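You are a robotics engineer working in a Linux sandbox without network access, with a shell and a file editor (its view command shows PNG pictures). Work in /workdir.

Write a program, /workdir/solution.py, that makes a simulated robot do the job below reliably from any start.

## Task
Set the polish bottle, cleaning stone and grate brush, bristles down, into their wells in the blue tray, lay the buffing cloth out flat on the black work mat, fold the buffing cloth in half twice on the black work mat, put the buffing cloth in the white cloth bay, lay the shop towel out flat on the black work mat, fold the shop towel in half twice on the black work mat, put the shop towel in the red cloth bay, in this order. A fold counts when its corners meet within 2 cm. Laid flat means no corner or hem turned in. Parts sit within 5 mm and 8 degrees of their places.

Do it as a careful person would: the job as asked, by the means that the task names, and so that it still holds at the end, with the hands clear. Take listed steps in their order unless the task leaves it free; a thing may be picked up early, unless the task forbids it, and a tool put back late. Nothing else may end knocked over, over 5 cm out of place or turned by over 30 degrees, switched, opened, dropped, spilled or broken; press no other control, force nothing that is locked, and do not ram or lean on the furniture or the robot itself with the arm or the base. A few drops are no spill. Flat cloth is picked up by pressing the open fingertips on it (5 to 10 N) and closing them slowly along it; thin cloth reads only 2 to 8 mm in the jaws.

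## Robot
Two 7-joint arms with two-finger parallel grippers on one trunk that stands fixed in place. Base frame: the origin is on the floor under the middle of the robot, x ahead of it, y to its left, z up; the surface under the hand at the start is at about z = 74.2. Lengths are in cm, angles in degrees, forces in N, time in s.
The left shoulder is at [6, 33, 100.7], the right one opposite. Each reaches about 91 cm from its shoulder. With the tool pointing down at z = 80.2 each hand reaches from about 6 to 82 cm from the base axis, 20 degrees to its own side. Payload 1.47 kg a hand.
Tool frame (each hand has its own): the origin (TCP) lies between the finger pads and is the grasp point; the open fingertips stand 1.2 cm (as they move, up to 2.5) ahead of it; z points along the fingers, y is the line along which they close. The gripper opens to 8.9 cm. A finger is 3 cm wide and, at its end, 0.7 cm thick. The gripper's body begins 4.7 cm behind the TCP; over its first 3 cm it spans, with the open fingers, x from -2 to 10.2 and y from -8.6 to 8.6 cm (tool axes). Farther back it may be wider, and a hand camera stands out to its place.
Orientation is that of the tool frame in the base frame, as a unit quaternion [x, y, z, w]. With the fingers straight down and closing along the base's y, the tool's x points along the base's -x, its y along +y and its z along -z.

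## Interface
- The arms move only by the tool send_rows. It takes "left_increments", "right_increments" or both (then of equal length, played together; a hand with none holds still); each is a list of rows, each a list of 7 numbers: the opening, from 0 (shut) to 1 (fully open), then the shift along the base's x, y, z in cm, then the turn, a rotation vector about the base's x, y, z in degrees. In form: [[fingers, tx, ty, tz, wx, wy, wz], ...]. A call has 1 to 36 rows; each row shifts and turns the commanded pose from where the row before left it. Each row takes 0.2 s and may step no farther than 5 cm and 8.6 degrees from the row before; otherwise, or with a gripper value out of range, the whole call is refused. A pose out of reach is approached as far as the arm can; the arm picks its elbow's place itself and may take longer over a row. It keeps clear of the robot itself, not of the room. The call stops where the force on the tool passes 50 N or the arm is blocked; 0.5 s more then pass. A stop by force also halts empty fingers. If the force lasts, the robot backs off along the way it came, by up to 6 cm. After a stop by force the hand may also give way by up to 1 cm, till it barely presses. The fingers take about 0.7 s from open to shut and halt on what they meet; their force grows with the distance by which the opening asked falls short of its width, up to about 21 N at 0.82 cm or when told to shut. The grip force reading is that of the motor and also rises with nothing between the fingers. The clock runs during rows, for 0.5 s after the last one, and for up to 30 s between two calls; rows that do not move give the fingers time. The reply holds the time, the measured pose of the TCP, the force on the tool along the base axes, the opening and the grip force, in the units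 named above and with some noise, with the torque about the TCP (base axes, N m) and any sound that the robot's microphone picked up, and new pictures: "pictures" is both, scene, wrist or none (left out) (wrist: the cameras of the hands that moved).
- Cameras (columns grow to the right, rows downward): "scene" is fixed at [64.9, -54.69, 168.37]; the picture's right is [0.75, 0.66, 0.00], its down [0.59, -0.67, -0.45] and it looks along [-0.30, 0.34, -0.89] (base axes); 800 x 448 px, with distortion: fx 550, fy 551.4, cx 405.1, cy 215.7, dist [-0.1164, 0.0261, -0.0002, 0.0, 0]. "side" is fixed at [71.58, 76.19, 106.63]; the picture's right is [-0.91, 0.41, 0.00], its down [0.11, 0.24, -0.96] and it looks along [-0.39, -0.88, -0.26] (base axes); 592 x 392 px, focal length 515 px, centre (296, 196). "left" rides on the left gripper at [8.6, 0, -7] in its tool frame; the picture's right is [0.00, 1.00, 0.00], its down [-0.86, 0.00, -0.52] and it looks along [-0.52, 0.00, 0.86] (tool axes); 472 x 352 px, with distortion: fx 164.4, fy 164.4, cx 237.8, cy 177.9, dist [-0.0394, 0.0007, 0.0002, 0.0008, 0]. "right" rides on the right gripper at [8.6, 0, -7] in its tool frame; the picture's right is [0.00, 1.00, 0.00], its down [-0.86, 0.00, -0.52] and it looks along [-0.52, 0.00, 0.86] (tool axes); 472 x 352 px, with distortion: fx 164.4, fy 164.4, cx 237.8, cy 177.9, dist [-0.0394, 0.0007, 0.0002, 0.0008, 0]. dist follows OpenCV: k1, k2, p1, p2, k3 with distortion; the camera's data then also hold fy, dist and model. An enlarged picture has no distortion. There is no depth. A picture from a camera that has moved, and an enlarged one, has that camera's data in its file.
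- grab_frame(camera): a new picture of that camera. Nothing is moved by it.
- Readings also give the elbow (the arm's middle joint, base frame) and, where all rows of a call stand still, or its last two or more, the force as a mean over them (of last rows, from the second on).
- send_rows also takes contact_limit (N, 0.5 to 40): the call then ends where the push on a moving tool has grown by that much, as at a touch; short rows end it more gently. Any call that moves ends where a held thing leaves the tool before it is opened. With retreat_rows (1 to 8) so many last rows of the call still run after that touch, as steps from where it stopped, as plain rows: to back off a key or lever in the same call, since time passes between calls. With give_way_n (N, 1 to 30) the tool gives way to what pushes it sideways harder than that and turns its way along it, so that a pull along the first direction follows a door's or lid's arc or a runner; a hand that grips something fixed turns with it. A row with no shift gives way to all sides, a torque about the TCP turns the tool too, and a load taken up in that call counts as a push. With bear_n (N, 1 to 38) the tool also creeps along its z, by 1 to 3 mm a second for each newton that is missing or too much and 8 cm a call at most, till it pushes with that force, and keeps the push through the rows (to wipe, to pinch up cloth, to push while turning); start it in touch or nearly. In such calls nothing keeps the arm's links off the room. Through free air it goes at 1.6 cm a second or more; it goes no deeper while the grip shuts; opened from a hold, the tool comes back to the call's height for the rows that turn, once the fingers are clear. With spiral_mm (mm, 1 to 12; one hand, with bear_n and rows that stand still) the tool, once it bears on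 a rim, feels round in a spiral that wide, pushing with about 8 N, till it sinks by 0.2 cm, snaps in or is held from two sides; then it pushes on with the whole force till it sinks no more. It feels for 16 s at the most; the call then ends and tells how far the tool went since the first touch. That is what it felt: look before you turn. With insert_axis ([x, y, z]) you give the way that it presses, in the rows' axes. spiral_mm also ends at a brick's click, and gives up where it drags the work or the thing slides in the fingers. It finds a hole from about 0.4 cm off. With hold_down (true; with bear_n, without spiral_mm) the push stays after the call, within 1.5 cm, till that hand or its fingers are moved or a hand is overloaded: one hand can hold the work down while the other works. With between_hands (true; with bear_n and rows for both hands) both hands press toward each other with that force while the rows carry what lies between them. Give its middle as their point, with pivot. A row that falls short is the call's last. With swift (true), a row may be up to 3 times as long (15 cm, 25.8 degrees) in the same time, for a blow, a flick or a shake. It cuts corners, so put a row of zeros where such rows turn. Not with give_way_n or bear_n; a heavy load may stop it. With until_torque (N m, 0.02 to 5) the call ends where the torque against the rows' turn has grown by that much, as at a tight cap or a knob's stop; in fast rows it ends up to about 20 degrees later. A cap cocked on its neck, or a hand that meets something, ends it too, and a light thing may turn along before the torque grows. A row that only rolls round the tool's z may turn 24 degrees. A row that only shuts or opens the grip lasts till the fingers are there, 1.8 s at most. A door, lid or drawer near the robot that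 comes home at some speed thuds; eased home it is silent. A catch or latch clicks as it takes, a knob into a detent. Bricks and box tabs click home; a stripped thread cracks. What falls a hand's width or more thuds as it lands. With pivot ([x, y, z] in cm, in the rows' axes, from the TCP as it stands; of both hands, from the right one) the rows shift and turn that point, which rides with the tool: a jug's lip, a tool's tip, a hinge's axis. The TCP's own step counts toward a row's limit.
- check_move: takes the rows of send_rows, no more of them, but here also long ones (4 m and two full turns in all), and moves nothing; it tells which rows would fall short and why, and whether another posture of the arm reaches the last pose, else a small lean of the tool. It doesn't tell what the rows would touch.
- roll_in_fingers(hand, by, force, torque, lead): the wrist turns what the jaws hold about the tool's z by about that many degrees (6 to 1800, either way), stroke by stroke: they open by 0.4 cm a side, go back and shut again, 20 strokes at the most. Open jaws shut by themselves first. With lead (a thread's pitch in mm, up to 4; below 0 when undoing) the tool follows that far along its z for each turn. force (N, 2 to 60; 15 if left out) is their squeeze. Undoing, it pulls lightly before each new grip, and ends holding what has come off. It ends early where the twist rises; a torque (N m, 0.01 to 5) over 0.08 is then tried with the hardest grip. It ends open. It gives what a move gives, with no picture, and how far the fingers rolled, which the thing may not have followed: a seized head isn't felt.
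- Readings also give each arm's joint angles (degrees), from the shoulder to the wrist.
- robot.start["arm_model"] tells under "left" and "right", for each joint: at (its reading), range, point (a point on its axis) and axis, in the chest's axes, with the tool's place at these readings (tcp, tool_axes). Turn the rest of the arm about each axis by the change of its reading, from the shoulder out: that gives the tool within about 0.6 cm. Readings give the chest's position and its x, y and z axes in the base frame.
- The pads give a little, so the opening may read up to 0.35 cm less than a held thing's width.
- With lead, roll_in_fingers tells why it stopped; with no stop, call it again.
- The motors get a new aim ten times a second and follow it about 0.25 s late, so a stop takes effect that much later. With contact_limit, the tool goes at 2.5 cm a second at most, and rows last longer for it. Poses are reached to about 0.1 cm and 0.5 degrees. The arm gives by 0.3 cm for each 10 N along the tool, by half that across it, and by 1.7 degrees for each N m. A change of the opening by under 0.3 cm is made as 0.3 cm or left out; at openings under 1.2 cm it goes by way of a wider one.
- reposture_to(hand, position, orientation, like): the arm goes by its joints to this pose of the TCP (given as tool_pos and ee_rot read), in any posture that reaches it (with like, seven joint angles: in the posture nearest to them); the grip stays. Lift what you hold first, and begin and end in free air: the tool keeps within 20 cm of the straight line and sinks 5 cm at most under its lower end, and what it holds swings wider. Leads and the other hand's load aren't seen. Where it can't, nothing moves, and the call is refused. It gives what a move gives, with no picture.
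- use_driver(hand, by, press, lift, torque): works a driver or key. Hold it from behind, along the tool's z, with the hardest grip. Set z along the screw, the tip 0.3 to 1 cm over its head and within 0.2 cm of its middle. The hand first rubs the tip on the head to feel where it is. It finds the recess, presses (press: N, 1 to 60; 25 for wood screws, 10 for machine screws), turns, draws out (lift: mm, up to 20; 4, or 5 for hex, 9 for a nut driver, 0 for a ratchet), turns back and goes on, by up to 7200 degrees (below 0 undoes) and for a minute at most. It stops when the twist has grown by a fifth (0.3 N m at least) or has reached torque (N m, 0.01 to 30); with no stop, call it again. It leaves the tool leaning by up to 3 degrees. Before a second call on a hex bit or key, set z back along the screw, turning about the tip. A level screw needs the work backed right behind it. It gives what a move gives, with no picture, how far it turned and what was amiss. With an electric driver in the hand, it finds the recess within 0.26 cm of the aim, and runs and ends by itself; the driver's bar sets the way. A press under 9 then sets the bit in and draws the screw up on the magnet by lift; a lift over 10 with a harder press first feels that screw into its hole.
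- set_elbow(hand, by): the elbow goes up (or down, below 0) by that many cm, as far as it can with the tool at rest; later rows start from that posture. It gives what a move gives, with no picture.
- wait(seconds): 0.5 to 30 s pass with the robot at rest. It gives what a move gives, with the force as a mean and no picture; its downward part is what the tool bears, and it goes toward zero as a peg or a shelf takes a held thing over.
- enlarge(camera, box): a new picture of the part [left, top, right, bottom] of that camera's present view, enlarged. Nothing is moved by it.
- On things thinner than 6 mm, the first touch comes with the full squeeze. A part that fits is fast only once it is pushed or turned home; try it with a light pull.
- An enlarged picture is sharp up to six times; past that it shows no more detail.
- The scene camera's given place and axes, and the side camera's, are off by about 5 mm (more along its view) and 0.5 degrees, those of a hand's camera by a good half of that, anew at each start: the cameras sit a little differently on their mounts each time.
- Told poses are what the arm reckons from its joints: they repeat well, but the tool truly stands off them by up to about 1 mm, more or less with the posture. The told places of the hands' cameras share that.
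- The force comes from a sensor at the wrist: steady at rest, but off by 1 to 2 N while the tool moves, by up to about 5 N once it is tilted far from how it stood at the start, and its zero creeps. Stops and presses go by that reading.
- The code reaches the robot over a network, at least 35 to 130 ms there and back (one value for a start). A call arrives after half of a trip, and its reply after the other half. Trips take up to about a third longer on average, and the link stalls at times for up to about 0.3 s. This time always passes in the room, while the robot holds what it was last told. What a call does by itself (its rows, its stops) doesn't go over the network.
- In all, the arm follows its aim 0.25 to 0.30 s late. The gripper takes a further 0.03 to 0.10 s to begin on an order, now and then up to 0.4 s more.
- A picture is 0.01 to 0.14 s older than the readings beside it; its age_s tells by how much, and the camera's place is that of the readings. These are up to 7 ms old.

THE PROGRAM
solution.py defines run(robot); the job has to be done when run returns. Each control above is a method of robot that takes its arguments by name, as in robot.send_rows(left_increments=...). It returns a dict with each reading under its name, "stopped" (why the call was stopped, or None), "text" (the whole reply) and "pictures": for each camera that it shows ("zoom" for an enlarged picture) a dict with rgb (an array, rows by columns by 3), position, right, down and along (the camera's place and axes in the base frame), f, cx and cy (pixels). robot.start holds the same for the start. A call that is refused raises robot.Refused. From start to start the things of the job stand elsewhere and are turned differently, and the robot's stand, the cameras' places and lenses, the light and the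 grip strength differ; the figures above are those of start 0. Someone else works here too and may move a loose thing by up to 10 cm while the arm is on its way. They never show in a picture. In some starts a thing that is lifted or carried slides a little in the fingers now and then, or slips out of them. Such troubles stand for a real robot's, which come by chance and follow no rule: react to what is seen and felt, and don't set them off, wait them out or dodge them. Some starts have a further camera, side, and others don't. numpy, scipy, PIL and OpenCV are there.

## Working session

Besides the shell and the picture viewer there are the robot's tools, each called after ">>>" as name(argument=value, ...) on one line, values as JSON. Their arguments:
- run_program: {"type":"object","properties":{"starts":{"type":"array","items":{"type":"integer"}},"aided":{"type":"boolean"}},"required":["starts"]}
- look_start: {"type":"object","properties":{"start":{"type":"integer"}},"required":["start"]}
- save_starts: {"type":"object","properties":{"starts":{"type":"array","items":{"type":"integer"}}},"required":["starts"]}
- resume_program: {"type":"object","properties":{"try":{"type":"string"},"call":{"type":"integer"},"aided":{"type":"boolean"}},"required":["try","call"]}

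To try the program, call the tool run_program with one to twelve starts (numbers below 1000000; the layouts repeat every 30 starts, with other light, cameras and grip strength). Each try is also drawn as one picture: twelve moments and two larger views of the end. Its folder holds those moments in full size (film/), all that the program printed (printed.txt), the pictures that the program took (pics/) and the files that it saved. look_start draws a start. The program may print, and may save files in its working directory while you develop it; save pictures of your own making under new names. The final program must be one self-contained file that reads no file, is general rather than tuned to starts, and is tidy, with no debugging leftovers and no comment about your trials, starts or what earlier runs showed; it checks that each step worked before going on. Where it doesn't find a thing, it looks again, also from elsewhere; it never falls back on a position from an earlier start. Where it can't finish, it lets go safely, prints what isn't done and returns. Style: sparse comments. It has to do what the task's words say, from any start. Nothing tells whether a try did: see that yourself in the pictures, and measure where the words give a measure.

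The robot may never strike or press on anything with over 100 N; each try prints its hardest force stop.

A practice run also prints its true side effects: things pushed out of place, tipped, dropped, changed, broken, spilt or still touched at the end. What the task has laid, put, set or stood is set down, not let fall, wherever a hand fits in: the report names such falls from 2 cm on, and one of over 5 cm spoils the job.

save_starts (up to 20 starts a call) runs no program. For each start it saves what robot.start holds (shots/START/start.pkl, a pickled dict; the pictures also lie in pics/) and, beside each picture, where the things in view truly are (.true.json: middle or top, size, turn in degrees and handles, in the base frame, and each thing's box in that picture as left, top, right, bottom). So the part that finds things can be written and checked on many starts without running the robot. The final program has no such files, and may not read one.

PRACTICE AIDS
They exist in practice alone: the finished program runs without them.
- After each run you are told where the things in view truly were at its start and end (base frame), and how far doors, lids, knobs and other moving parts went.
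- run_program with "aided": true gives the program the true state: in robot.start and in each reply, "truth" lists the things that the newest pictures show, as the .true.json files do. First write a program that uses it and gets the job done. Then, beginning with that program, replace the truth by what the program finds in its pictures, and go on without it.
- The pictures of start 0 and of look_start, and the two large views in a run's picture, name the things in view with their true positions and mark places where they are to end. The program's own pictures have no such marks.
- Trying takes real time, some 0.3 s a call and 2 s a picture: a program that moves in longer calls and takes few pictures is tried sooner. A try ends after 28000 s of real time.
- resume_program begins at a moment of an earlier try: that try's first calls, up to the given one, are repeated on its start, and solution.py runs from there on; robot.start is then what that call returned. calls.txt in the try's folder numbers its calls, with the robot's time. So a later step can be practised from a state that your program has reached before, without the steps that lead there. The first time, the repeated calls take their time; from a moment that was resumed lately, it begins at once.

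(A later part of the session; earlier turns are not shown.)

```bash
cd /workdir; wc -l src/*.py; cat src/p6_cloth.py
```

```text
   44 src/p0_head.py
  270 src/p1_vision.py
   46 src/p2_things.py
  151 src/p3_body.py
  343 src/p4_parts.py
  114 src/p5_sheets.py
  503 src/p6_cloth.py
   20 src/p9_run.py
 1491 total


# ---------------------------------------------------------------- handling cloth

INSET = 1.7
# Paths of the hands: distance along the way, height, lean.
TRAIL = ((-12, 101.5, 0), (5.6, 84, 10), (9.6, 79.3, 28), (10.2, 77.1, 35))
FLIP = ((20.8, 83.5, 0), (15.9, 86.5, 0), (9.9, 85, 5), (6, 80.5, 12), (2.3, 78.3, 12))
LIFT_OFF = ((1.5, 81.4, 20), (5, 85.9, 5), (9, 88.9, 0), (10, 93.4, 0), (10, 104, 0))
SLIDE_IN = ((4, 99, 30), (11.5, 95, 30), (10.5, 91, 30), (4, 86.5, 30), (-.5, 82.5, 30), (-6.2, 77.8, 30))
SCOOP_FROM_HEM = 4.6
# A packet's layers, from the top: how far their corners follow a stroke, and how high they stand.
FOLLOW, RISE = np.array([[.75], [.5], [.25], [0]]), vec(1.4, 1.1, .3, 0)
TUNE = {'side': 0, 'from': 4.6, 'lean': 35, 'bear': 6, 'bite': 2.6, 'way': ((1.5, 4.5, 0), (1.5, 1.3, 0), (.3, 1.3, 0)), 'aside': 0, 'at': 3.9}


class Grip:
    """A pinch at a cloth's edge: the inner finger rests on the cloth, the outer one sweeps the edge toward it."""

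    def __init__(self, edge, out, yaw, layers=1, bite=BITE - .1):
        self.edge, self.out, self.yaw, self.layers, self.bite = edge, out, yaw, layers, bite
        self.widths = np.linspace(bite + 1.3, .7, 10)

    def pose(self, width, lean, inward, height, finger):
        """The station that has the tip of the inner (1) or outer (-1) finger so far inward of the edge, and so high."""
        _, across, along = tool_axes(self.yaw, -self.out * lean).T
        tip = vec(self.edge - self.out * inward, MAT + height)
        place = tip - along * finger_reach(width) + finger * across * np.sign(across[:2] @ self.out) * width / 2
        return dict(to=place, yaw=self.yaw, lean=-self.out * lean, width=width)

    def station(self, width, above=0):
        """The hand leans just enough for the outer finger to reach the mat beside the cloth."""
        drop, steepest = (.11, 2.5) if self.layers == 1 else (.19, 6)
        return self.pose(width, min(np.degrees(drop / (width + .7)), steepest), self.bite, drop - .1 + above, 1)

    def under(self, inward, width, above=0):
        return self.pose(width, TUNE['lean'], inward, .05 + .7 * np.sin(np.radians(TUNE['lean'])) + above, -1)

    def sweep(self):
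        stations = [self.station(width) for width in self.widths]
        return [dict(rows=3)] + [dict(by=(b['to'] - a['to']) * (1, 1, 0), lean=b['lean'], width=b['width']) for a, b in zip(stations, stations[1:])]


class Folder(Bench):
    def __init__(self, robot):
        super().__init__(robot)
        self.cloth = self.last_seen = self.flat = None

    def work_spot(self):
        """Where the middle of a spread cloth is best: on the mat, in easy reach, and away from the bottle."""
        x, y = self.mat.place[:2]
        spot = vec(np.clip(47, x - 1, x + 1.6), y + 2.2)
        return spot - (.6, 0) if spare_reach('left', vec(spot - (0, CLOTH / 2), MAT)) < 3 else spot

    def see(self, views, around):
        low = np.maximum(around - 26, self.mat.place[:2] - (23, 50))
        high = np.minimum(around + 26, self.mat.place[:2] + (40, 59))
        return find_sheet(self.cloth, views, Grid(low, high, .15), MAT + .1)

    def look_over(self, around, height):
        x, y = np.clip(around[0], 40, 56), around[1]
        if y > self.mat.place[1] + 12:
            self.make_way('left')
            goals = {'left': (vec(x, y, height + 8), 270)}
        elif y < self.mat.place[1] - 20:
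            goals = {'right': (vec(max(around[0], 34), y + 6, height), -270)}
        else:
            y = max(y, self.mat.place[1] - 8)
            goals = {'left': (vec(x, y + 12, height), 270), 'right': (vec(x, y - 12, height), -90)}
        self.fly(goals, 92 if len(goals) == 1 else 90)
        return [self.look(hand) for hand in goals]

    def inspect(self):
        """The cloth's whole outline, sought first where it was last known to be."""
        mat = self.mat.place[:2]
        for around in (self.last_seen, mat + (0, 34), mat, mat + (14, 36), mat + (0, 18), mat - (0, 15)):
            views = []
            for height in (94, 97, 100):
                views = views + self.look_over(around, height)
                sheet = self.see(views, around)
                if not sheet:
                    break
                around = self.last_seen = sheet.centre
                if sheet.is_whole:
                    return sheet
        raise Trouble(f'the {self.cloth.name} is not to be found')

    def close_ups(self, corners):
        """For each hand, an enlarged picture from straight above of a corner, given with its ways out."""
        spots, goals = {h: corner - 2 * ways.sum(0) for h, (corner, ways) in corners.items()}, {}
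        for h, spot in spots.items():
            yaw = 270 if h == 'left' else -90 if spot[1] > self.tray.place[1] + 9 else -270
            goals[h] = vec(np.clip(spot[0], 32, 62), spot[1] + 8.6 * toward(yaw)[1], 92), yaw
        self.fly(goals, 90)
        views = {}
        for h, spot in spots.items():
            pixel = np.clip(self.look(h).project(vec(spot, MAT + 1))[0], (62, 46), (410, 306))
            box = [int(v) for v in vec(pixel - (62, 46), pixel + (62, 46))]
            views[h] = View(self.call_camera('enlarge', h, box=box), self.mounts[h])
            HOOK(self, 'close', h, *corners[h])
        return views

    def lower_corner(self, sheet, k):
        """Where a near corner of the bottom layer is: as on the flat cloth, unless that has been moved."""
        return self.flat.corners[k] if norm(self.flat.corners[k] - sheet.corners[k]) < 3 else sheet.corners[k]

    def aim(self, sheet, grips_on, play=1.5):
        """Hovers over the grips that grips_on names for an outline, and returns them as seen from there."""
        grips = grips_on(sheet)
        if len(grips) > 1 and norm(grips['left'].edge - grips['right'].edge) < 18:
            raise Trouble('there is no room for both hands on the cloth')
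        self.fly({h: (vec(g.station(4)['to'][:2], 86), g.yaw) for h, g in grips.items()}, 86)
        closer = self.see(sheet.views + [self.look(h) for h in grips], sheet.centre)
        if not closer or max(norm(grips[h].edge - g.edge) for h, g in grips_on(closer).items()) > play:
            raise Trouble('the cloth is not where it was')
        return grips_on(closer)

    def pinch(self, grips, force=6):
        self.move({h: [g.station(g.widths[0], above) for above in (4, .8)] for h, g in grips.items()})
        self.move({h: [dict(g.station(g.widths[0], .25), rows=2), dict(rows=1)] for h, g in grips.items()})
        self.move({h: g.sweep() for h, g in grips.items()}, bear_n=force, may_empty=True)
        self.move({h: [dict(by=-(.04 + .03 * force) * self.axes(h)[:, 2], rows=2)] for h in grips}, may_empty=True)
        self.shut(list(grips))

    def shut(self, hands):
        """Shuts the jaws hard: on soft cloth they may halt early, and then need a new run at it."""
        loose = hands
        for again in range(4):
            if again:
                self.move({h: [dict(width=self.opening(h) + .4)] for h in loose}, may_empty=True)
            self.move({h: [dict(width=0)] for h in loose}, may_empty=True)
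            loose = [h for h in loose if self.now[h + '_gripper_force'] < 11]
            if not loose:
                break

    def check_pinch(self, hands):
        if any(self.opening(h) < .08 or self.width[h] > 0 for h in hands):
            raise Trouble('the cloth is not in the fingers')

    def corner_grip(self, sheet, side, end, yaw):
        """The grip on that side of the outline, at its first (0) or second (1) corner."""
        out = sheet.outs[side]
        place = sheet.corners[(side + end) % 4] + leftward(out) * INSET * (1 - 2 * end)
        return Grip(sheet.edge(place, out), out, yaw + wrap(bearing(out) + 90 - yaw, 180))

    def far_grips(self, sheet):
        return {'right': self.corner_grip(sheet, 1, 0, -90), 'left': self.corner_grip(sheet, 1, 1, 270)}

    def near_grips(self, sheet):
        return {'right': self.corner_grip(sheet, 3, 1, -90), 'left': self.corner_grip(sheet, 3, 0, 270)}

    def tighten(self, most):
        """Draws the hem between the hands straight, and returns half their distance."""
        along = unit(self.place('left') - self.place('right'))
        self.move({h: [dict(by=SIDE[h] * along * most / 2, rows=int(most / .25))] for h in HANDS}, contact_limit=2)
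        pull = (self.force('right') - self.force('left')) @ along / 2
        self.move({h: [dict(by=-SIDE[h] * along * np.clip((pull - .5) * .04, 0, .3), rows=2)] for h in HANDS})
        self.check_pinch(HANDS)
        return norm(self.place('left') - self.place('right')) / 2

    def carry_hem(self, half, stations, **options):
        """Moves the hem between the hands through stations of its middle, its outward bearing, and a lean along that."""
        paths = {h: [] for h in HANDS}
        for middle, angle, lean in stations:
            for h, yaw in zip(HANDS, (270, -90)):
                place = middle + vec(leftward(toward(angle)), 0) * SIDE[h] * half
                paths[h].append(dict(to=place, yaw=yaw + angle, lean=toward(angle) * lean + reaching_lean(h, place) * (place[2] > 85)))
        self.move(paths, **options)
        self.check_pinch(HANDS)

    def press(self, strokes, shift=None, layers=1, lean=(0, 0), **options):
        """Shut fingers come down on the cloth along their stations, press on it, and draw it along."""
        paths = {}
        for h, (way, yaw) in strokes.items():
            axes = tool_axes(yaw, lean)
            tip = axes[:, 2] * finger_reach(0) - UP * (np.abs(axes[2, :2]) @ (1.5, .7))
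            paths[h] = [dict(to=vec(xy, MAT - .1 + .1 * layers + up) - tip, yaw=yaw, lean=lean, width=0, rows=2) for xy, up in way]
        self.move({h: [dict(path[0], z=80)] + path for h, path in paths.items()}, may_empty=True)
        self.move({h: [dict(rows=2)] + ([dict(by=vec(shift[h], 0), rows=int(2 * norm(shift[h])) + 1)] if shift else []) for h in strokes},
                  bear_n=3, may_empty=True, **options)

    def press_drag(self, strokes, *how):
        self.press(strokes, *how)
        self.move({h: [dict(by=.6 * UP, rows=2), dict(z=80)] for h in strokes}, may_empty=True)

    def slip_off(self, hands):
        self.move({h: [dict(width=1.8, rows=2), dict(by=-3 * self.axes(h)[:, 2], rows=2), dict(z=82, lean=(0, 0))] for h in hands}, may_empty=True)

    def shortfall(self, sheet):
        return -spare_reach('right', self.far_grips(sheet)['right'].station(4)['to'])

    def fetch(self, sheet):
        """Draws the far hem toward the right hand's reach with a left fingertip on a corner; it must not cross the mat's edge."""
        self.make_way('left')
        need, (x, y) = self.shortfall(sheet) + 1.5, self.mat.place[:2]
        left_lags = bearing(sheet.outs[1]) < -12 and sheet.tips[NEAR_LEFT][0] > max(34, x - 15)
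        k, side = (NEAR_LEFT, 2) if left_lags else (NEAR_RIGHT, 0)
        spot = sheet.tips[k] - vec(1.1, 1.7) @ sheet.ways_out(k)
        nearest = max(29, x - (20 if spot[1] > y + 18.3 else 16))
        shift = vec(max(nearest - spot[0], sheet.sides[side] - CLOTH - min(need / .6, 10)), min(y + 19 - sheet.rim[:, 1].min(), 0))
        if shift[0] > -3:
            spot = sheet.corners[FAR_RIGHT] - 2.2 * (sheet.outs[0] + sheet.outs[1])
            aside = np.clip(sheet.corners[FAR_RIGHT][1] - y - 17.5, 0, need / .75)
            shift = -vec(np.clip((need - aside * .75) / .6, 0, max(sheet.sides[0] - 21, 1)), aside)
        self.fly({'left': (vec(spot, 86), 270)}, 86)
        self.press_drag({'left': ([(spot, 0)], 270)}, {'left': shift})
        self.last_seen = sheet.centre + shift / 2

    def spread(self, sheet, way=1):
        """Lifts the cloth by its far (1) or near (-1) corners till it hangs free, and lays it out trailing."""
        self.pinch(self.aim(sheet, self.far_grips if way > 0 else self.near_grips))
        self.check_pinch(HANDS)
        self.move({h: [dict(by=vec(-sheet.outs[2 - way], 3))] for h in HANDS}, step=2)
        half = self.tighten(3)
        spot = self.last_seen = self.work_spot() - (0, self.cloth.drift)
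        middle, angle = (self.place('left') + self.place('right')) / 2, bearing(self.place('left') - self.place('right')) - 90
        self.carry_hem(half, [(vec(max(middle[0] - 10 * way, 36), middle[1] - 2, 104), angle, 0),
                              (vec(np.clip(spot[0] - 17 * way, 27.5, 68), spot[1], 104), 0, 0)], step=3)
        self.carry_hem(half, [(vec(spot + (x * way, 0), z), 0, lean * way) for x, z, lean in TRAIL], step=2)
        self.slip_off(HANDS)

    def iron(self, sheet):
        """Presses out the arch that the pinch leaves along the far hem, and takes up the slack at the near corners."""
        out = sheet.outs[1]
        for marks in ((.065, .66), (.34, .935)):
            edges = [sheet.edge(sheet.corners[FAR_RIGHT] + leftward(out) * mark * sheet.sides[1], out) for mark in marks]
            self.press_drag({h: ([(edge - out * inward, up) for inward, up in ((.7, 1.6), (1.2, .7), (1.5, .15))], yaw + bearing(out))
                             for h, yaw, edge in zip(('right', 'left'), (-90, 270), edges)})
        spots = {h: sheet.corners[k] - 2 * (sheet.outs[k] + sheet.outs[k - 1]) for h, k in (('right', NEAR_RIGHT), ('left', NEAR_LEFT))}
        self.press_drag({h: ([(spots[h], .15)], self.yaw(h)) for h in HANDS}, {h: -1.6 * out + .4 * SIDE[h] * leftward(out) for h in HANDS})

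    def crimp(self, sheet):
        """Leaves a slight ridge by the near right corner, so that this layer will later rise in the pinch with the one above."""
        grip = self.corner_grip(sheet, 0, 0, 0)
        over, wide, narrow = (grip.pose(width, 0, BITE, height, 1) for width, height in ((2.8, .8), (2.8, .1), (1.2, .1)))
        self.fly({'right': (wide['to'] + 5 * UP, grip.yaw)}, 86)
        if self.cloth.bite < BITE:
            self.pinch({'right': Grip(grip.edge, grip.out, grip.yaw, 1, 1.7)})
        else:
            self.go('right', over, dict(wide, rows=3))
            self.go('right', dict(rows=3), dict(by=(narrow['to'] - wide['to']) * (1, 1, 0), width=1.2, rows=5), bear_n=6, may_empty=True)
        self.go('right', dict(by=vec(grip.out * .4, 1.5), width=1.8, rows=2), dict(z=84, lean=(0, 0)), may_empty=True)

    def smooth_off(self, ahead, strokes):
        """Lets a turned-over edge go, strokes it open with the trailing fingers by these lengths, and presses it down to these heights."""
        paths = {}
        for h, (length, height) in strokes.items():
            low = MAT + finger_reach(2.4) + height
            paths[h] = [dict(by=vec(ahead * .8, 0), width=2.4, rows=2),
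                        dict(by=vec(ahead * (length - 2.2), 0), z=low + 1, lean=self.lean(h) - ahead * (self.lean(h) @ ahead), rows=3),
                        dict(by=vec(ahead * 1.2, 0), z=low + .4, rows=3), dict(by=vec(ahead * .2, 0), z=low, rows=3), dict(rows=2),
< truncated lines 262-282 >
....lower_corner(sheet, k) for h, k in corners.items()}
        if max(map(norm, misses.values())) < 1.9:
            return False
        spots = {h: sheet.corners[k] - vec(9.5, 3.5) @ sheet.ways_out(k) for h, k in corners.items()}
        self.fly({h: (vec(spot, 84), 90 + 180 * SIDE[h]) for h, spot in spots.items()}, 86)
        self.press_drag({h: ([(spot, 1), (spot, .3)], 90 + 180 * SIDE[h]) for h, spot in spots.items()},
                        {h: -.8 * miss + (0, .2) for h, miss in misses.items()}, 2)
        return True

    def second_fold(self, sheet, bite):
        """Right end onto left end. The hands lean apart, to have room so close together."""
        start, goal = (self.lower_corner(sheet, k) for k in (NEAR_RIGHT, NEAR_LEFT))
        out, far = sheet.outs[0], leftward(sheet.outs[0])
        bites, leans = {'left': BITE, 'right': bite}, {'left': -14, 'right': 12}
        self.pinch(self.aim(sheet, lambda s: {'right': Grip(s.edge(start + far * INSET, out), out, bearing(far), 2, bite)}), TUNE['bear'])
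        HOOK(self, 'right')
        inset = (self.place('right')[:2] - start) @ far
        if not (.17 if self.cloth.bite < BITE else .25) < self.opening('right') < .7:
            raise Trouble('the two layers are not both in the fingers')
        self.go('right', dict(by=vec(-far * .65, 0), z=77.3, lean=far * 15, rows=3))
        place = sheet.corners[FAR_RIGHT] - far * 1.8
        self.pinch(self.aim(sheet, lambda s: {'left': Grip(s.edge(place, out), out, bearing(far) + 180, 2, BITE)}, 4), TUNE['bear'])
        HOOK(self, 'left')
        self.check_pinch(HANDS)
        apart = (self.place('left') - self.place('right'))[:2] @ far + .5
        share = np.clip((spare_reach('left', self.place('left')) - 2) / 5, 0, 1)
        back = {h: [dict(to=self.place(h) + .5 * UP, lean=self.lean(h))] for h in HANDS}
        self.move({'left': [dict(by=vec(-out * 1.8 + far * .6 * share, 3), lean=far * leans['left'] * share)],
                   'right': [dict(by=vec(-out * 1.8 + far * .1 * share, 3), lean=far * (15 - 3 * share))]}, step=2)
        if self.shows(self.place('right')[:2] + Grid((-3, 1), (4, 4), .25).xy.reshape(-1, 2) @ (far, out)) > 10:
            self.move(back, step=2, may_empty=True)
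            raise Trouble('a layer has stayed on the mat')
        paths, ahead = {}, sheet.outs[2]
        across = -leftward(ahead)
        for h in HANDS:
            line, short = goal + across * (inset + .4 - (BITE - bite) / 2 + apart * (h == 'left')), BITE - bites[h]
            paths[h] = [dict(to=vec(line - ahead * (s + short * (s - CLOTH / 2) / 18), z), yaw=bearing(across) + 180 * (h == 'left'),
                             lean=across * leans[h] - ahead * lean) for s, z, lean in FLIP]
        self.last_seen = sheet.centre + ahead * CLOTH / 4
        self.move(paths, step=2)
        self.check_pinch(HANDS)
        self.smooth_off(ahead, {'left': (BITE + .5, 1.2), 'right': (bite + .5, .45)})
        self.move({h: [dict(by=vec(-far * leans[h] / 3, 4), lean=(0, 0))] for h in HANDS})
        self.park('left')
        if self.cloth.bite == BITE:
            low = MAT + finger_reach(0) + .8
            self.go('right', *[dict(to=vec(goal + across * INSET - ahead * s, low + up), width=0, rows=rows)
                               for s, up, rows in ((6, 4, 1), (6, .2, 3), (5, 0, 2), (1.5, 0, 6), (.8, .8, 2), (.8, 4, 1))], may_empty=True)

    def shows(self, spots):
        """On how many of these spots of the mat the right hand's camera sees the cloth."""
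        view = View(self.call_camera('grab_frame', 'right'), self.mounts['right'])
        uv, seen = view.project(layers((spots, MAT + .1)))
        share = colour(self.cloth.tint, view.sample(uv[None]))[0] * seen
        SEEN(self, 'behind', share.sum(), seen.sum())
        return share.sum()

    def scoop(self, grip):
        """One finger raises the crease; the jaws close loosely on it and draw back, so that both halves are taut, before they shut."""
        way = np.array(TUNE['way'], float)
        if self.cloth.bite < BITE: way[1:] *= TUNE.get('scale', 1)
        for again in range(3):
            stages = [stage for a, b in zip(way, way[1:]) for stage in np.linspace(a, b, int(norm(b - a) / .35) + 2)[1:]]
            self.go('right', dict(grip.under(*way[0]), rows=6), dict(rows=1), *[grip.under(*stage) for stage in stages], dict(rows=1), may_empty=True)
            HOOK(self, 'drawn')
            self.go('right', dict(grip.under(way[-1][0], .4, way[-1][2]), width=0), may_empty=True)
            if self.now['right_gripper_force'] < 11:
                self.shut(['right'])
            HOOK(self, 'closed')
            if self.opening('right') < .7:
                break
            way[-1] -= (.3, .15, 0)
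        self.check_pinch(['right'])

    def lift_packet(self, sheet):
        """Takes the packet by its last crease while the left hand holds it still, and lifts it till it hangs free."""
        out = sheet.outs[TUNE['side']]
        place = sheet.corners[NEAR_LEFT] + leftward(out) * TUNE['from'] * (1 - 2 * TUNE['side']) + out * 13
        grip = self.aim(sheet, lambda s: {'right': Grip(s.edge(place, out), out, bearing(out) - 90 * self.cloth.face * np.sign(self.cloth.bay[0]))})['right']
        self.go('right', grip.under(-1, 4.5, 5), grip.under(-.8, 4.5, .6), dict(grip.under(-.6, 4.5), rows=3))
        pin, yaw = sheet.edge(place - leftward(out) * TUNE['aside'], -out) + out * TUNE['at'], bearing(out) + 360 - 180 * TUNE['side'] * TUNE.get('flip', 1)
        self.fly({'left': (vec(pin - out * 5, 86), yaw)}, 88)
        self.press({'left': ([(pin, 1.2), (pin, .3)], yaw)}, None, 4, out * 12, hold_down=True)
        self.go('left', dict(rows=3), bear_n=12, hold_down=True, may_empty=True)
        self.scoop(grip)
        self.go('left', dict(by=.6 * UP, rows=2), dict(by=vec(-out, 1.2)), dict(by=vec(-out * 5, 1.5), rows=2), dict(by=vec(-out * 9, 12), lean=(0, 0)), may_empty=True)
        HOOK(self, 'scooped')
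        self.park('left')
        here = self.place('right')[:2]
        self.go('right', *[dict(to=vec(here - out * back, z), lean=-out * lean) for back, z, lean in LIFT_OFF], step=2)
        self.go('right', dict(yaw=min(self.yaw('right'), -130)))
        self.raise_elbow('right')

    def put_away(self, sheet):
        """Draws the packet in over the bay's outer wall, so that it lies down in one piece."""
        self.refit_tray()
        self.lift_packet(sheet)
        side, yaw = np.sign(self.cloth.bay[0]), bearing(self.tray.axes[:, 0]) - 270
        outward, hem = self.tray.axes[:2, :2].T * side
        bay = self.in_tray(self.cloth.bay)[:2] + self.cloth.face * hem * (6.5 - TUNE['from']) * (1 - 2 * TUNE['side'])
        self.go('right', dict(to=vec(max(bay[0], 40), bay[1], 104), yaw=yaw), step=3)
        self.raise_elbow('right', 8)
        HOOK(self, 'over')
        self.last_seen = bay
        tilt = side * toward(np.clip(bearing(bay - SHOULDER['right']), -4, 4))
        self.go('right', *[dict(to=vec(bay + outward * s, z), lean=tilt * lean) for s, z, lean in SLIDE_IN], step=1.5)
        self.check_pinch(['right'])
        self.go('right', dict(by=vec(-outward * .4, .3), width=2.4, rows=2), dict(by=vec(-outward, 2), rows=3), dict(by=3 * UP), dict(z=92, lean=(0, 0)), may_empty=True)

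    def square_up(self, bottom, ways, room, enough):
        """Strokes the packet's upper layers onto its bottom corner, and returns how far apart the four corners then lie."""
        strokes, lead = Grid((-3, -3), (5.1, 4.1), .2).xy.reshape(-1, 2), vec(0, 1)
        for attempt in range(4):
            view = self.close_ups({'right': (bottom, ways)})['right']
            ends = sorted((ways @ (end - bottom) for end in raised_corners(self.cloth, view, bottom, ways)), key=lambda end: end[1])
            if not ends:
                return np.inf
            top = ends[0]
            lead = np.clip(ends[1] - top, (-1, 0), (.7, 3)) if len(ends) > 1 else lead
            corners = np.array([top, top + lead, (top + lead) / 2, (0, 0)])
            shift = min(strokes, key=lambda s: widest_gap(np.c_[corners + FOLLOW * s, RISE]) + .04 * norm(s))
            gap = widest_gap(np.c_[corners, RISE])
            SEEN(self, 'corners', np.array(ends), bottom, ways, gap, shift)
            spot = bottom + (top - np.where(shift < -.4, 5.5, 2.6)) @ ways
            if gap < enough or gap > 5.5 or norm(shift) < .4 or attempt == 3 or min(room(spot), room(spot + shift @ ways)) < 2:
                return widest_gap(corners)
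            yaw = wrist_yaw('right', spot, bearing(ways[0]), 180, -270)
            self.fly({'right': (vec(max(spot[0], 30), spot[1], 90), yaw)}, 90)
            self.press_drag({'right': ([(spot, 1.2), (spot, .3)], yaw)}, {'right': (shift + .15 * unit(shift)) @ ways}, 4, (-15 * (spot[0] < 32), 0))
            self.go('right', dict(to=vec(max(spot[0], 32), spot[1], 90), lean=(0, 0)))
            STEP(self, 'square', None)

    def room_on_mat(self, points):
        return room_within(points, self.mat, 2 * MAT_RIM[0])

    def room_in_bay(self, points):
        return room_within(points, Pose(self.in_tray(self.cloth.bay), self.tray.axes), BAY_SIZE)

    def settle(self, sheet):
        """Strokes the packet's top along its open edge: the layers fan out at the hems as it is laid into the bay."""
        ways = self.tray.axes[:2, 1::-1].T * np.sign(self.cloth.bay[0]) * [[self.cloth.face], [1]]
        corner = sheet.corners[(sheet.corners @ ways.sum(0)).argmax()]
        self.close_ups({'right': (corner, ways)})
        spot, yaw = corner - vec(5, 4) @ ways, bearing(self.tray.axes[:, 0]) - 270
        self.fly({'right': (vec(max(spot[0], 30), spot[1], 90), yaw)}, 90)
        self.press_drag({'right': ([(spot, 1.2), (spot, .3)], yaw)}, {'right': self.cloth.fan * ways[0]}, 4, (-15 * (spot[0] < 32), 0))
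        self.go('right', dict(to=vec(max(spot[0], 32), spot[1], 90), lean=(0, 0)))
        self.close_ups({'right': (corner, ways)})

    def lay_down(self):
        """Lowers whatever cloth the hands hold onto the mat and lets it go."""
        holding = [h for h in HANDS if self.width[h] < .1 and self.opening(h) > .08]
        if holding and min(self.place(h)[2] for h in holding) > 81:
            shift = self.work_spot() - np.mean([self.place(h)[:2] for h in holding], 0)
            if norm(shift) > 20:
                self.move({h: [dict(z=104, lean=(0, 0)), dict(by=vec(shift - (6, 0), 0))] for h in holding}, step=3)
                shift = vec(12, 0)
            self.move({h: [dict(by=vec(shift * .8, 0), z=78.5)] for h in holding}, step=2)
            self.last_seen = self.work_spot()
        elif holding:
            self.move({h: [dict(z=min(self.place(h)[2], 77.8))] for h in holding}, step=2, may_empty=True)

    def withdraw(self):
        """Opens the hands a little and takes them up and apart, the left one first."""
        def rise(hand):
            here = self.place(hand)
            inward = unit(SHOULDER[hand] - here[:2]) * np.clip(4 - spare_reach(hand, here), 0, 4)
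            self.go(hand, dict(width=max(self.width[hand], 1.8), rows=2), dict(by=-2 * self.axes(hand)[:, 2] + vec(inward, 0), rows=2),
                    dict(z=max(here[2], 84)), may_empty=True)
        for step in (self.lay_down, lambda: rise('left'), lambda: self.park('left'), lambda: rise('right')):
            try:
                step()
            except Trouble as trouble:
                print(f'While letting go: {trouble}')

    def lay_flat_or_fold(self, sheet, tries):
        on_mat = self.room_on_mat(sheet.rim) > -.5 and self.shortfall(sheet) < 0
        off_bottle = sheet.corners[NEAR_RIGHT][1] - self.in_tray(BOTTLE.well)[1] - (BITE - self.cloth.bite) / 2
        square = abs(bearing(-sheet.outs[3])) < 3.5 and norm(sheet.centre - self.work_spot()) < 2.2 and off_bottle > 8.9
        in_place = on_mat and not tries['near hem'] and (square or tries['spread'] > 1 and off_bottle > 8.6)
        if in_place and sheet.is_flat() and tries['iron']:
            STEP(self, 'flat', sheet)
            tries['true up'] = tries['fold'] = 0
            self.first_fold(sheet)
        elif in_place and sheet.measures(CLOTH, CLOTH, 3.2) and tries['iron'] < 2:
            tries['iron'] += 1
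            self.iron(sheet)
        elif self.shortfall(sheet) > -.7:
            self.fetch(sheet)
        else:
            # A hem that lies turned over only falls open when the cloth hangs by the other one.
            is_short = on_mat and max(sheet.sides[::2]) < CLOTH - .8 or tries['spread'] > 1
            by_near_hem = tries['spread'] and is_short and not tries['near hem'] and sheet.rim[:, 0].min() > 26
            tries['spread'] += 1
            tries['near hem'], tries['iron'], self.flat = by_near_hem, 0, None
            self.spread(sheet, -1 if by_near_hem else 1)

    def pack(self, cloth):
        """Takes the cloth into its bay, each step chosen by the outline that the last one left; tells whether it lies well there."""
        self.cloth, self.flat, tries = cloth, None, Counter()
        self.last_seen = self.mat.place[:2] + cloth.bay * (1.4, 0) + (3, 36)
        while tries['step'] < 24 and tries['trouble'] < 6:
            tries['step'] += 1
            try:
                sheet = self.inspect()
                if self.room_in_bay(sheet.centre) > 0:
                    STEP(self, 'square' if tries['settle'] else 'bay', sheet)
                    if tries['settle'] or self.room_in_bay(sheet.rim) < -1.5 or not cloth.fan:
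                        return self.room_in_bay(sheet.rim) > -.8 and sheet.measures(CLOTH / 2, CLOTH / 2, 2.5)
                    tries['settle'] += 1
                    self.settle(sheet)
                elif self.flat and sheet.area < 300:
                    STEP(self, 'fold2', sheet)
                    self.park('left')
                    if cloth.bite == BITE:
                        self.square_up(self.lower_corner(sheet, NEAR_LEFT), sheet.ways_out(NEAR_LEFT), self.room_on_mat, 1.85)
                    else:
                        self.close_ups({'right': (self.lower_corner(sheet, NEAR_LEFT), sheet.ways_out(NEAR_LEFT))})
                    self.put_away(sheet)
                elif self.flat and sheet.measures(CLOTH / 2 + .3, CLOTH + .2, 3):
                    STEP(self, 'fold1', sheet)
                    tries['true up'] += 1
                    if tries['fold'] or tries['true up'] > 2 or not self.true_up(sheet):
                        tries['fold'] += 1
                        self.second_fold(sheet, min(cloth.bite + .6 * (tries['fold'] - 1), BITE))
                else:
                    self.lay_flat_or_fold(sheet, tries)
            except Trouble as trouble:
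                print(f'{cloth.name}: {trouble}')
                tries['trouble'] += 1
                self.withdraw()
        raise Trouble(f'the {cloth.name} is not folded in its bay')
```

```bash
cd /workdir; cat src/p9_run.py; cat dev/a1.py; cat dev/ms.sh; cat dev/mv.sh; cat dev/mk.sh
```

```text
# ---------------------------------------------------------------- the job

def run(robot):
    folder, to_do = Folder(robot), list(PARTS + CLOTHS)
    try:
        views = folder.survey()
        for part in PARTS:
            folder.stow(part, views)
            to_do.remove(part)
        folder.park('right')
        folder.calibrate_left()
        for cloth in CLOTHS:
            if not folder.pack(cloth):
                print(f'Not done: the {cloth.name} is at its bay, but does not lie in it as a neat packet.')
            to_do.remove(cloth)
    except Trouble as trouble:
        print(f'Stopped: {trouble}. Not done: {", ".join(thing.name for thing in to_do)}.')
    folder.back_off()
def body(b):
    sheet = b.inspect(); STEP(b, 'fold2', sheet); b.park('left')
    b.put_away(sheet); sheet = b.inspect(); STEP(b, 'bay', sheet)
    c = true(b.cloth)[:, :2].mean(0); b.close_ups({'right': (c, np.array([[0., 0], [0, 0]]))}); peek(b, vec(sheet.centre, 75), 12, 'scene')
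# usage: ms.sh "runs" body.py 'settings' -> solution.py that resumes with the state whose hands stand where the robot's do
cd /workdir; python3 dev/states.py $1 > /tmp/S.py
cat >> /tmp/S.py <<'F'
class Flat: pass
def run(robot):
    at = vec(robot.start['left_tool_pos'], robot.start['right_tool_pos']); S = min(STATES, key=lambda s: norm(vec(s['at']) - at))
    b = restore(robot, S); log('RESTORED', S['stage'], norm(vec(S['at']) - at)); b.flat = Flat(); b.flat.corners = np.array(S['flat'] or [])
    b.cloth = CLOTHS[S['cloth']]; WATCH[0] = b.cloth.name; log('pack (' + b.cloth.name); log('RESULT variant', TUNE)
    if S['seen']: b.last_seen = np.mean(S['seen'], 0)
    try: body(b)
    except Exception: print(traceback.format_exc()[-100:]); log(traceback.format_exc())
F
echo "$3" > /tmp/T.py
sh dev/mk.sh dev/r8.py /tmp/S.py $2 /tmp/T.py
# usage: mv.sh "starts" 'python settings' -> dev build whose variants go by the order of the starts
cd /workdir; python3 - $1 > /tmp/V.py <<'G'
import sys, pickle
out = []
for i, n in enumerate(sys.argv[1:]):
    s = pickle.load(open(f'/workdir/shots/{n}/start.pkl', 'rb')); out.append((i, list(s['right_tool_pos']) + list(s['left_tool_pos'])))
print('POSES =', out)
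G
echo "$2" >> /tmp/V.py; sh dev/mk.sh ${3:-dev/r8.py} /tmp/V.py
cd /workdir; cat src/p[0-8]*.py dev/dbg.py "$@" > solution.py; python3 -m py_compile solution.py; rm -rf __pycache__
```

```bash
cd /workdir; sed -n 160,215p src/p6_cloth.py; cat src/p0_head.py src/p2_things.py
```

```text
    def carry_hem(self, half, stations, **options):
        """Moves the hem between the hands through stations of its middle, its outward bearing, and a lean along that."""
        paths = {h: [] for h in HANDS}
        for middle, angle, lean in stations:
            for h, yaw in zip(HANDS, (270, -90)):
                place = middle + vec(leftward(toward(angle)), 0) * SIDE[h] * half
                paths[h].append(dict(to=place, yaw=yaw + angle, lean=toward(angle) * lean + reaching_lean(h, place) * (place[2] > 85)))
        self.move(paths, **options)
        self.check_pinch(HANDS)

    def press(self, strokes, shift=None, layers=1, lean=(0, 0), **options):
        """Shut fingers come down on the cloth along their stations, press on it, and draw it along."""
        paths = {}
        for h, (way, yaw) in strokes.items():
            axes = tool_axes(yaw, lean)
            tip = axes[:, 2] * finger_reach(0) - UP * (np.abs(axes[2, :2]) @ (1.5, .7))
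            paths[h] = [dict(to=vec(xy, MAT - .1 + .1 * layers + up) - tip, yaw=yaw, lean=lean, width=0, rows=2) for xy, up in way]
        self.move({h: [dict(path[0], z=80)] + path for h, path in paths.items()}, may_empty=True)
        self.move({h: [dict(rows=2)] + ([dict(by=vec(shift[h], 0), rows=int(2 * norm(shift[h])) + 1)] if shift else []) for h in strokes},
                  bear_n=3, may_empty=True, **options)

    def press_drag(self, strokes, *how):
        self.press(strokes, *how)
        self.move({h: [dict(by=.6 * UP, rows=2), dict(z=80)] for h in strokes}, may_empty=True)

    def slip_off(self, hands):
        self.move({h: [dict(width=1.8, rows=2), dict(by=-3 * self.axes(h)[:, 2], rows=2), dict(z=82, lean=(0, 0))] for h in hands}, may_empty=True)

    def shortfall(self, sheet):
        return -spare_reach('right', self.far_grips(sheet)['right'].station(4)['to'])

    def fetch(self, sheet):
        """Draws the far hem toward the right hand's reach with a left fingertip on a corner; it must not cross the mat's edge."""
        self.make_way('left')
        need, (x, y) = self.shortfall(sheet) + 1.5, self.mat.place[:2]
        left_lags = bearing(sheet.outs[1]) < -12 and sheet.tips[NEAR_LEFT][0] > max(34, x - 15)
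        k, side = (NEAR_LEFT, 2) if left_lags else (NEAR_RIGHT, 0)
        spot = sheet.tips[k] - vec(1.1, 1.7) @ sheet.ways_out(k)
        nearest = max(29, x - (20 if spot[1] > y + 18.3 else 16))
        shift = vec(max(nearest - spot[0], sheet.sides[side] - CLOTH - min(need / .6, 10)), min(y + 19 - sheet.rim[:, 1].min(), 0))
        if shift[0] > -3:
            spot = sheet.corners[FAR_RIGHT] - 2.2 * (sheet.outs[0] + sheet.outs[1])
            aside = np.clip(sheet.corners[FAR_RIGHT][1] - y - 17.5, 0, need / .75)
            shift = -vec(np.clip((need - aside * .75) / .6, 0, max(sheet.sides[0] - 21, 1)), aside)
        self.fly({'left': (vec(spot, 86), 270)}, 86)
        self.press_drag({'left': ([(spot, 0)], 270)}, {'left': shift})
        self.last_seen = sheet.centre + shift / 2

    def spread(self, sheet, way=1):
        """Lifts the cloth by its far (1) or near (-1) corners till it hangs free, and lays it out trailing."""
        self.pinch(self.aim(sheet, self.far_grips if way > 0 else self.near_grips))
        self.check_pinch(HANDS)
        self.move({h: [dict(by=vec(-sheet.outs[2 - way], 3))] for h in HANDS}, step=2)
        half = self.tighten(3)
        spot = self.last_seen = self.work_spot() - (0, self.cloth.drift)
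"""Packs the grill care kit: three parts into their wells, two cloths folded twice into their bays."""
from collections import Counter

import cv2
import numpy as np
from scipy.spatial.transform import Rotation

HANDS = ('left', 'right')
TABLE, MAT, STRIP, WELL_FLOOR, TRAY_TOP = 74.0, 74.2, 76.35, 74.4, 77.0
UP = np.array([0., 0., 1.])


class Trouble(Exception):
    """A step could not be done."""


def vec(*v):
    return np.hstack(v).astype(float)


def norm(v):
    return float(np.linalg.norm(v))


def unit(v):
    return np.asarray(v, float) / max(norm(v), 1e-9)


def bearing(v):
    return float(np.degrees(np.arctan2(v[1], v[0])))


def toward(angle):
    return vec(np.cos(np.radians(angle)), np.sin(np.radians(angle)))


def turn(*rotvec):
    return Rotation.from_rotvec(vec(*rotvec), degrees=True).as_matrix()


def wrap(angle, period=360):
    return (angle + period / 2) % period - period / 2


class Part:
    """A part's own frame lies in its middle, x along its length, z up when it stands as it should."""

    def __init__(self, name, size, well, model, tint, grip_height):
        self.name, self.size, self.well, self.model = name, vec(size), vec(well), model
        self.tint, self.grip_height = tint, grip_height

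    def resting(self, xy, angle, lie, floor=MAT):
        axes = turn(0, 0, angle) @ turn(LIES[lie])
        return Pose(vec(xy, floor + np.abs(axes[2]) @ self.size / 2), axes)


LIES = {'upright': (0, 0, 0), 'side': (90, 0, 0), 'end': (0, 90, 0), 'back': (180, 0, 0)}
BOTTLE = Part('polish bottle', (3.8, 3.8, 11.9), (-12.78, 9.58), Model([
    layers((circle(1.15), 4.25), (circle(1.15), 5.95)),
    layers((circle(1.75), -5.95), (circle(1.9), -5.7), (circle(1.9), 2.7), (circle(1.7), 3.5), (circle(1.1), 4.2))]), 'blue', 7.6)
STONE = Part('cleaning stone', (7.1, 3.1, 4.2), (-4.08, 9.58), Model(faces=box_faces(7.05, 3.05, 4.2)), 'grey', 4.2)
BRUSH = Part('grate brush', (14.1, 2.9, 3.8), (9.42, 9.58), Model([
    layers((rectangle(14.1, 2.2), -.3), (rectangle(14.1, 2.9), .1), (rectangle(14.1, 2.9), 1.5), (rectangle(14.1, 2.2), 1.9))]), 'tan', 4.2)
PARTS = (BOTTLE, STONE, BRUSH)
WELL_RIMS = [circle(1.97, BOTTLE.well, 24), rectangle(7.27, 3.3, STONE.well), rectangle(14.3, 3.1, BRUSH.well)]
WELLS = Model(rings=[layers((rim, 0)) for rim in WELL_RIMS])
TRAY_RIM = rectangle(36.4, 25.2)
TRAY_HULL = layers((TRAY_RIM, TABLE - STRIP), (TRAY_RIM, 0), (rectangle(36.4, 18.8, (0, -3.2)), TRAY_TOP - STRIP))
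MAT_RIM = rectangle(36, 33.6)
WORK_MAT = Model(rings=[layers((MAT_RIM, 0))], spacing=1)
WHITE_BAY, RED_BAY, BAY_SIZE = vec(-9, -3.2), vec(9, -3.2), vec(17.6, 18)


def figures(part):
    """For each way a part can lie: its height above the floor, edges and colours as seen from above, and the turns to try."""
    half, whole = np.arange(0, 180, 7.5), np.arange(0, 360, 7.5)
    if part is BOTTLE:
        stripes = [(rectangle(1.3, 1.6, (5.1, 0)), 'blue'), (rectangle(.6, 1.6, (3.6, 0)), 'white'),
                   (rectangle(.5, 2.4, (2.3, 0)), 'blue'), (rectangle(6, 2.4, (-2, 0)), 'white')]
        return {'upright': (11.9, [circle(1.15, sides=6)], [(circle(.8), 'blue')], [0]), 'end': (3.3, [], stripes, whole)}
    if part is STONE:
        return {lie: (z, [rectangle(a, b)], [(rectangle(a - 1.4, b - 1.4), 'grey')], half)
                for lie, (a, b, z) in {'upright': (7.1, 3.1, 4.2), 'side': (7.1, 4.2, 3.1), 'end': (4.2, 3.1, 7.1)}.items()}
    block = rectangle(14.1, 2.2, (0, -.8))
    return {'upright': (3.6, [rectangle(14.1, 2.9)], [(rectangle(13, 2), 'tan')], half),
            'side': (2.6, [block], [(rectangle(13, 1.4, (0, -.8)), 'tan')], whole),
            'back': (2, [rectangle(14.1, 2.9)], [(rectangle(13, 2.9), 'tan')], half),
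            'end': (14.1, [rectangle(2.2, 2.9, (.8, 0))], [(rectangle(1.6, 2.2, (.8, 0)), 'tan')], whole)}
```

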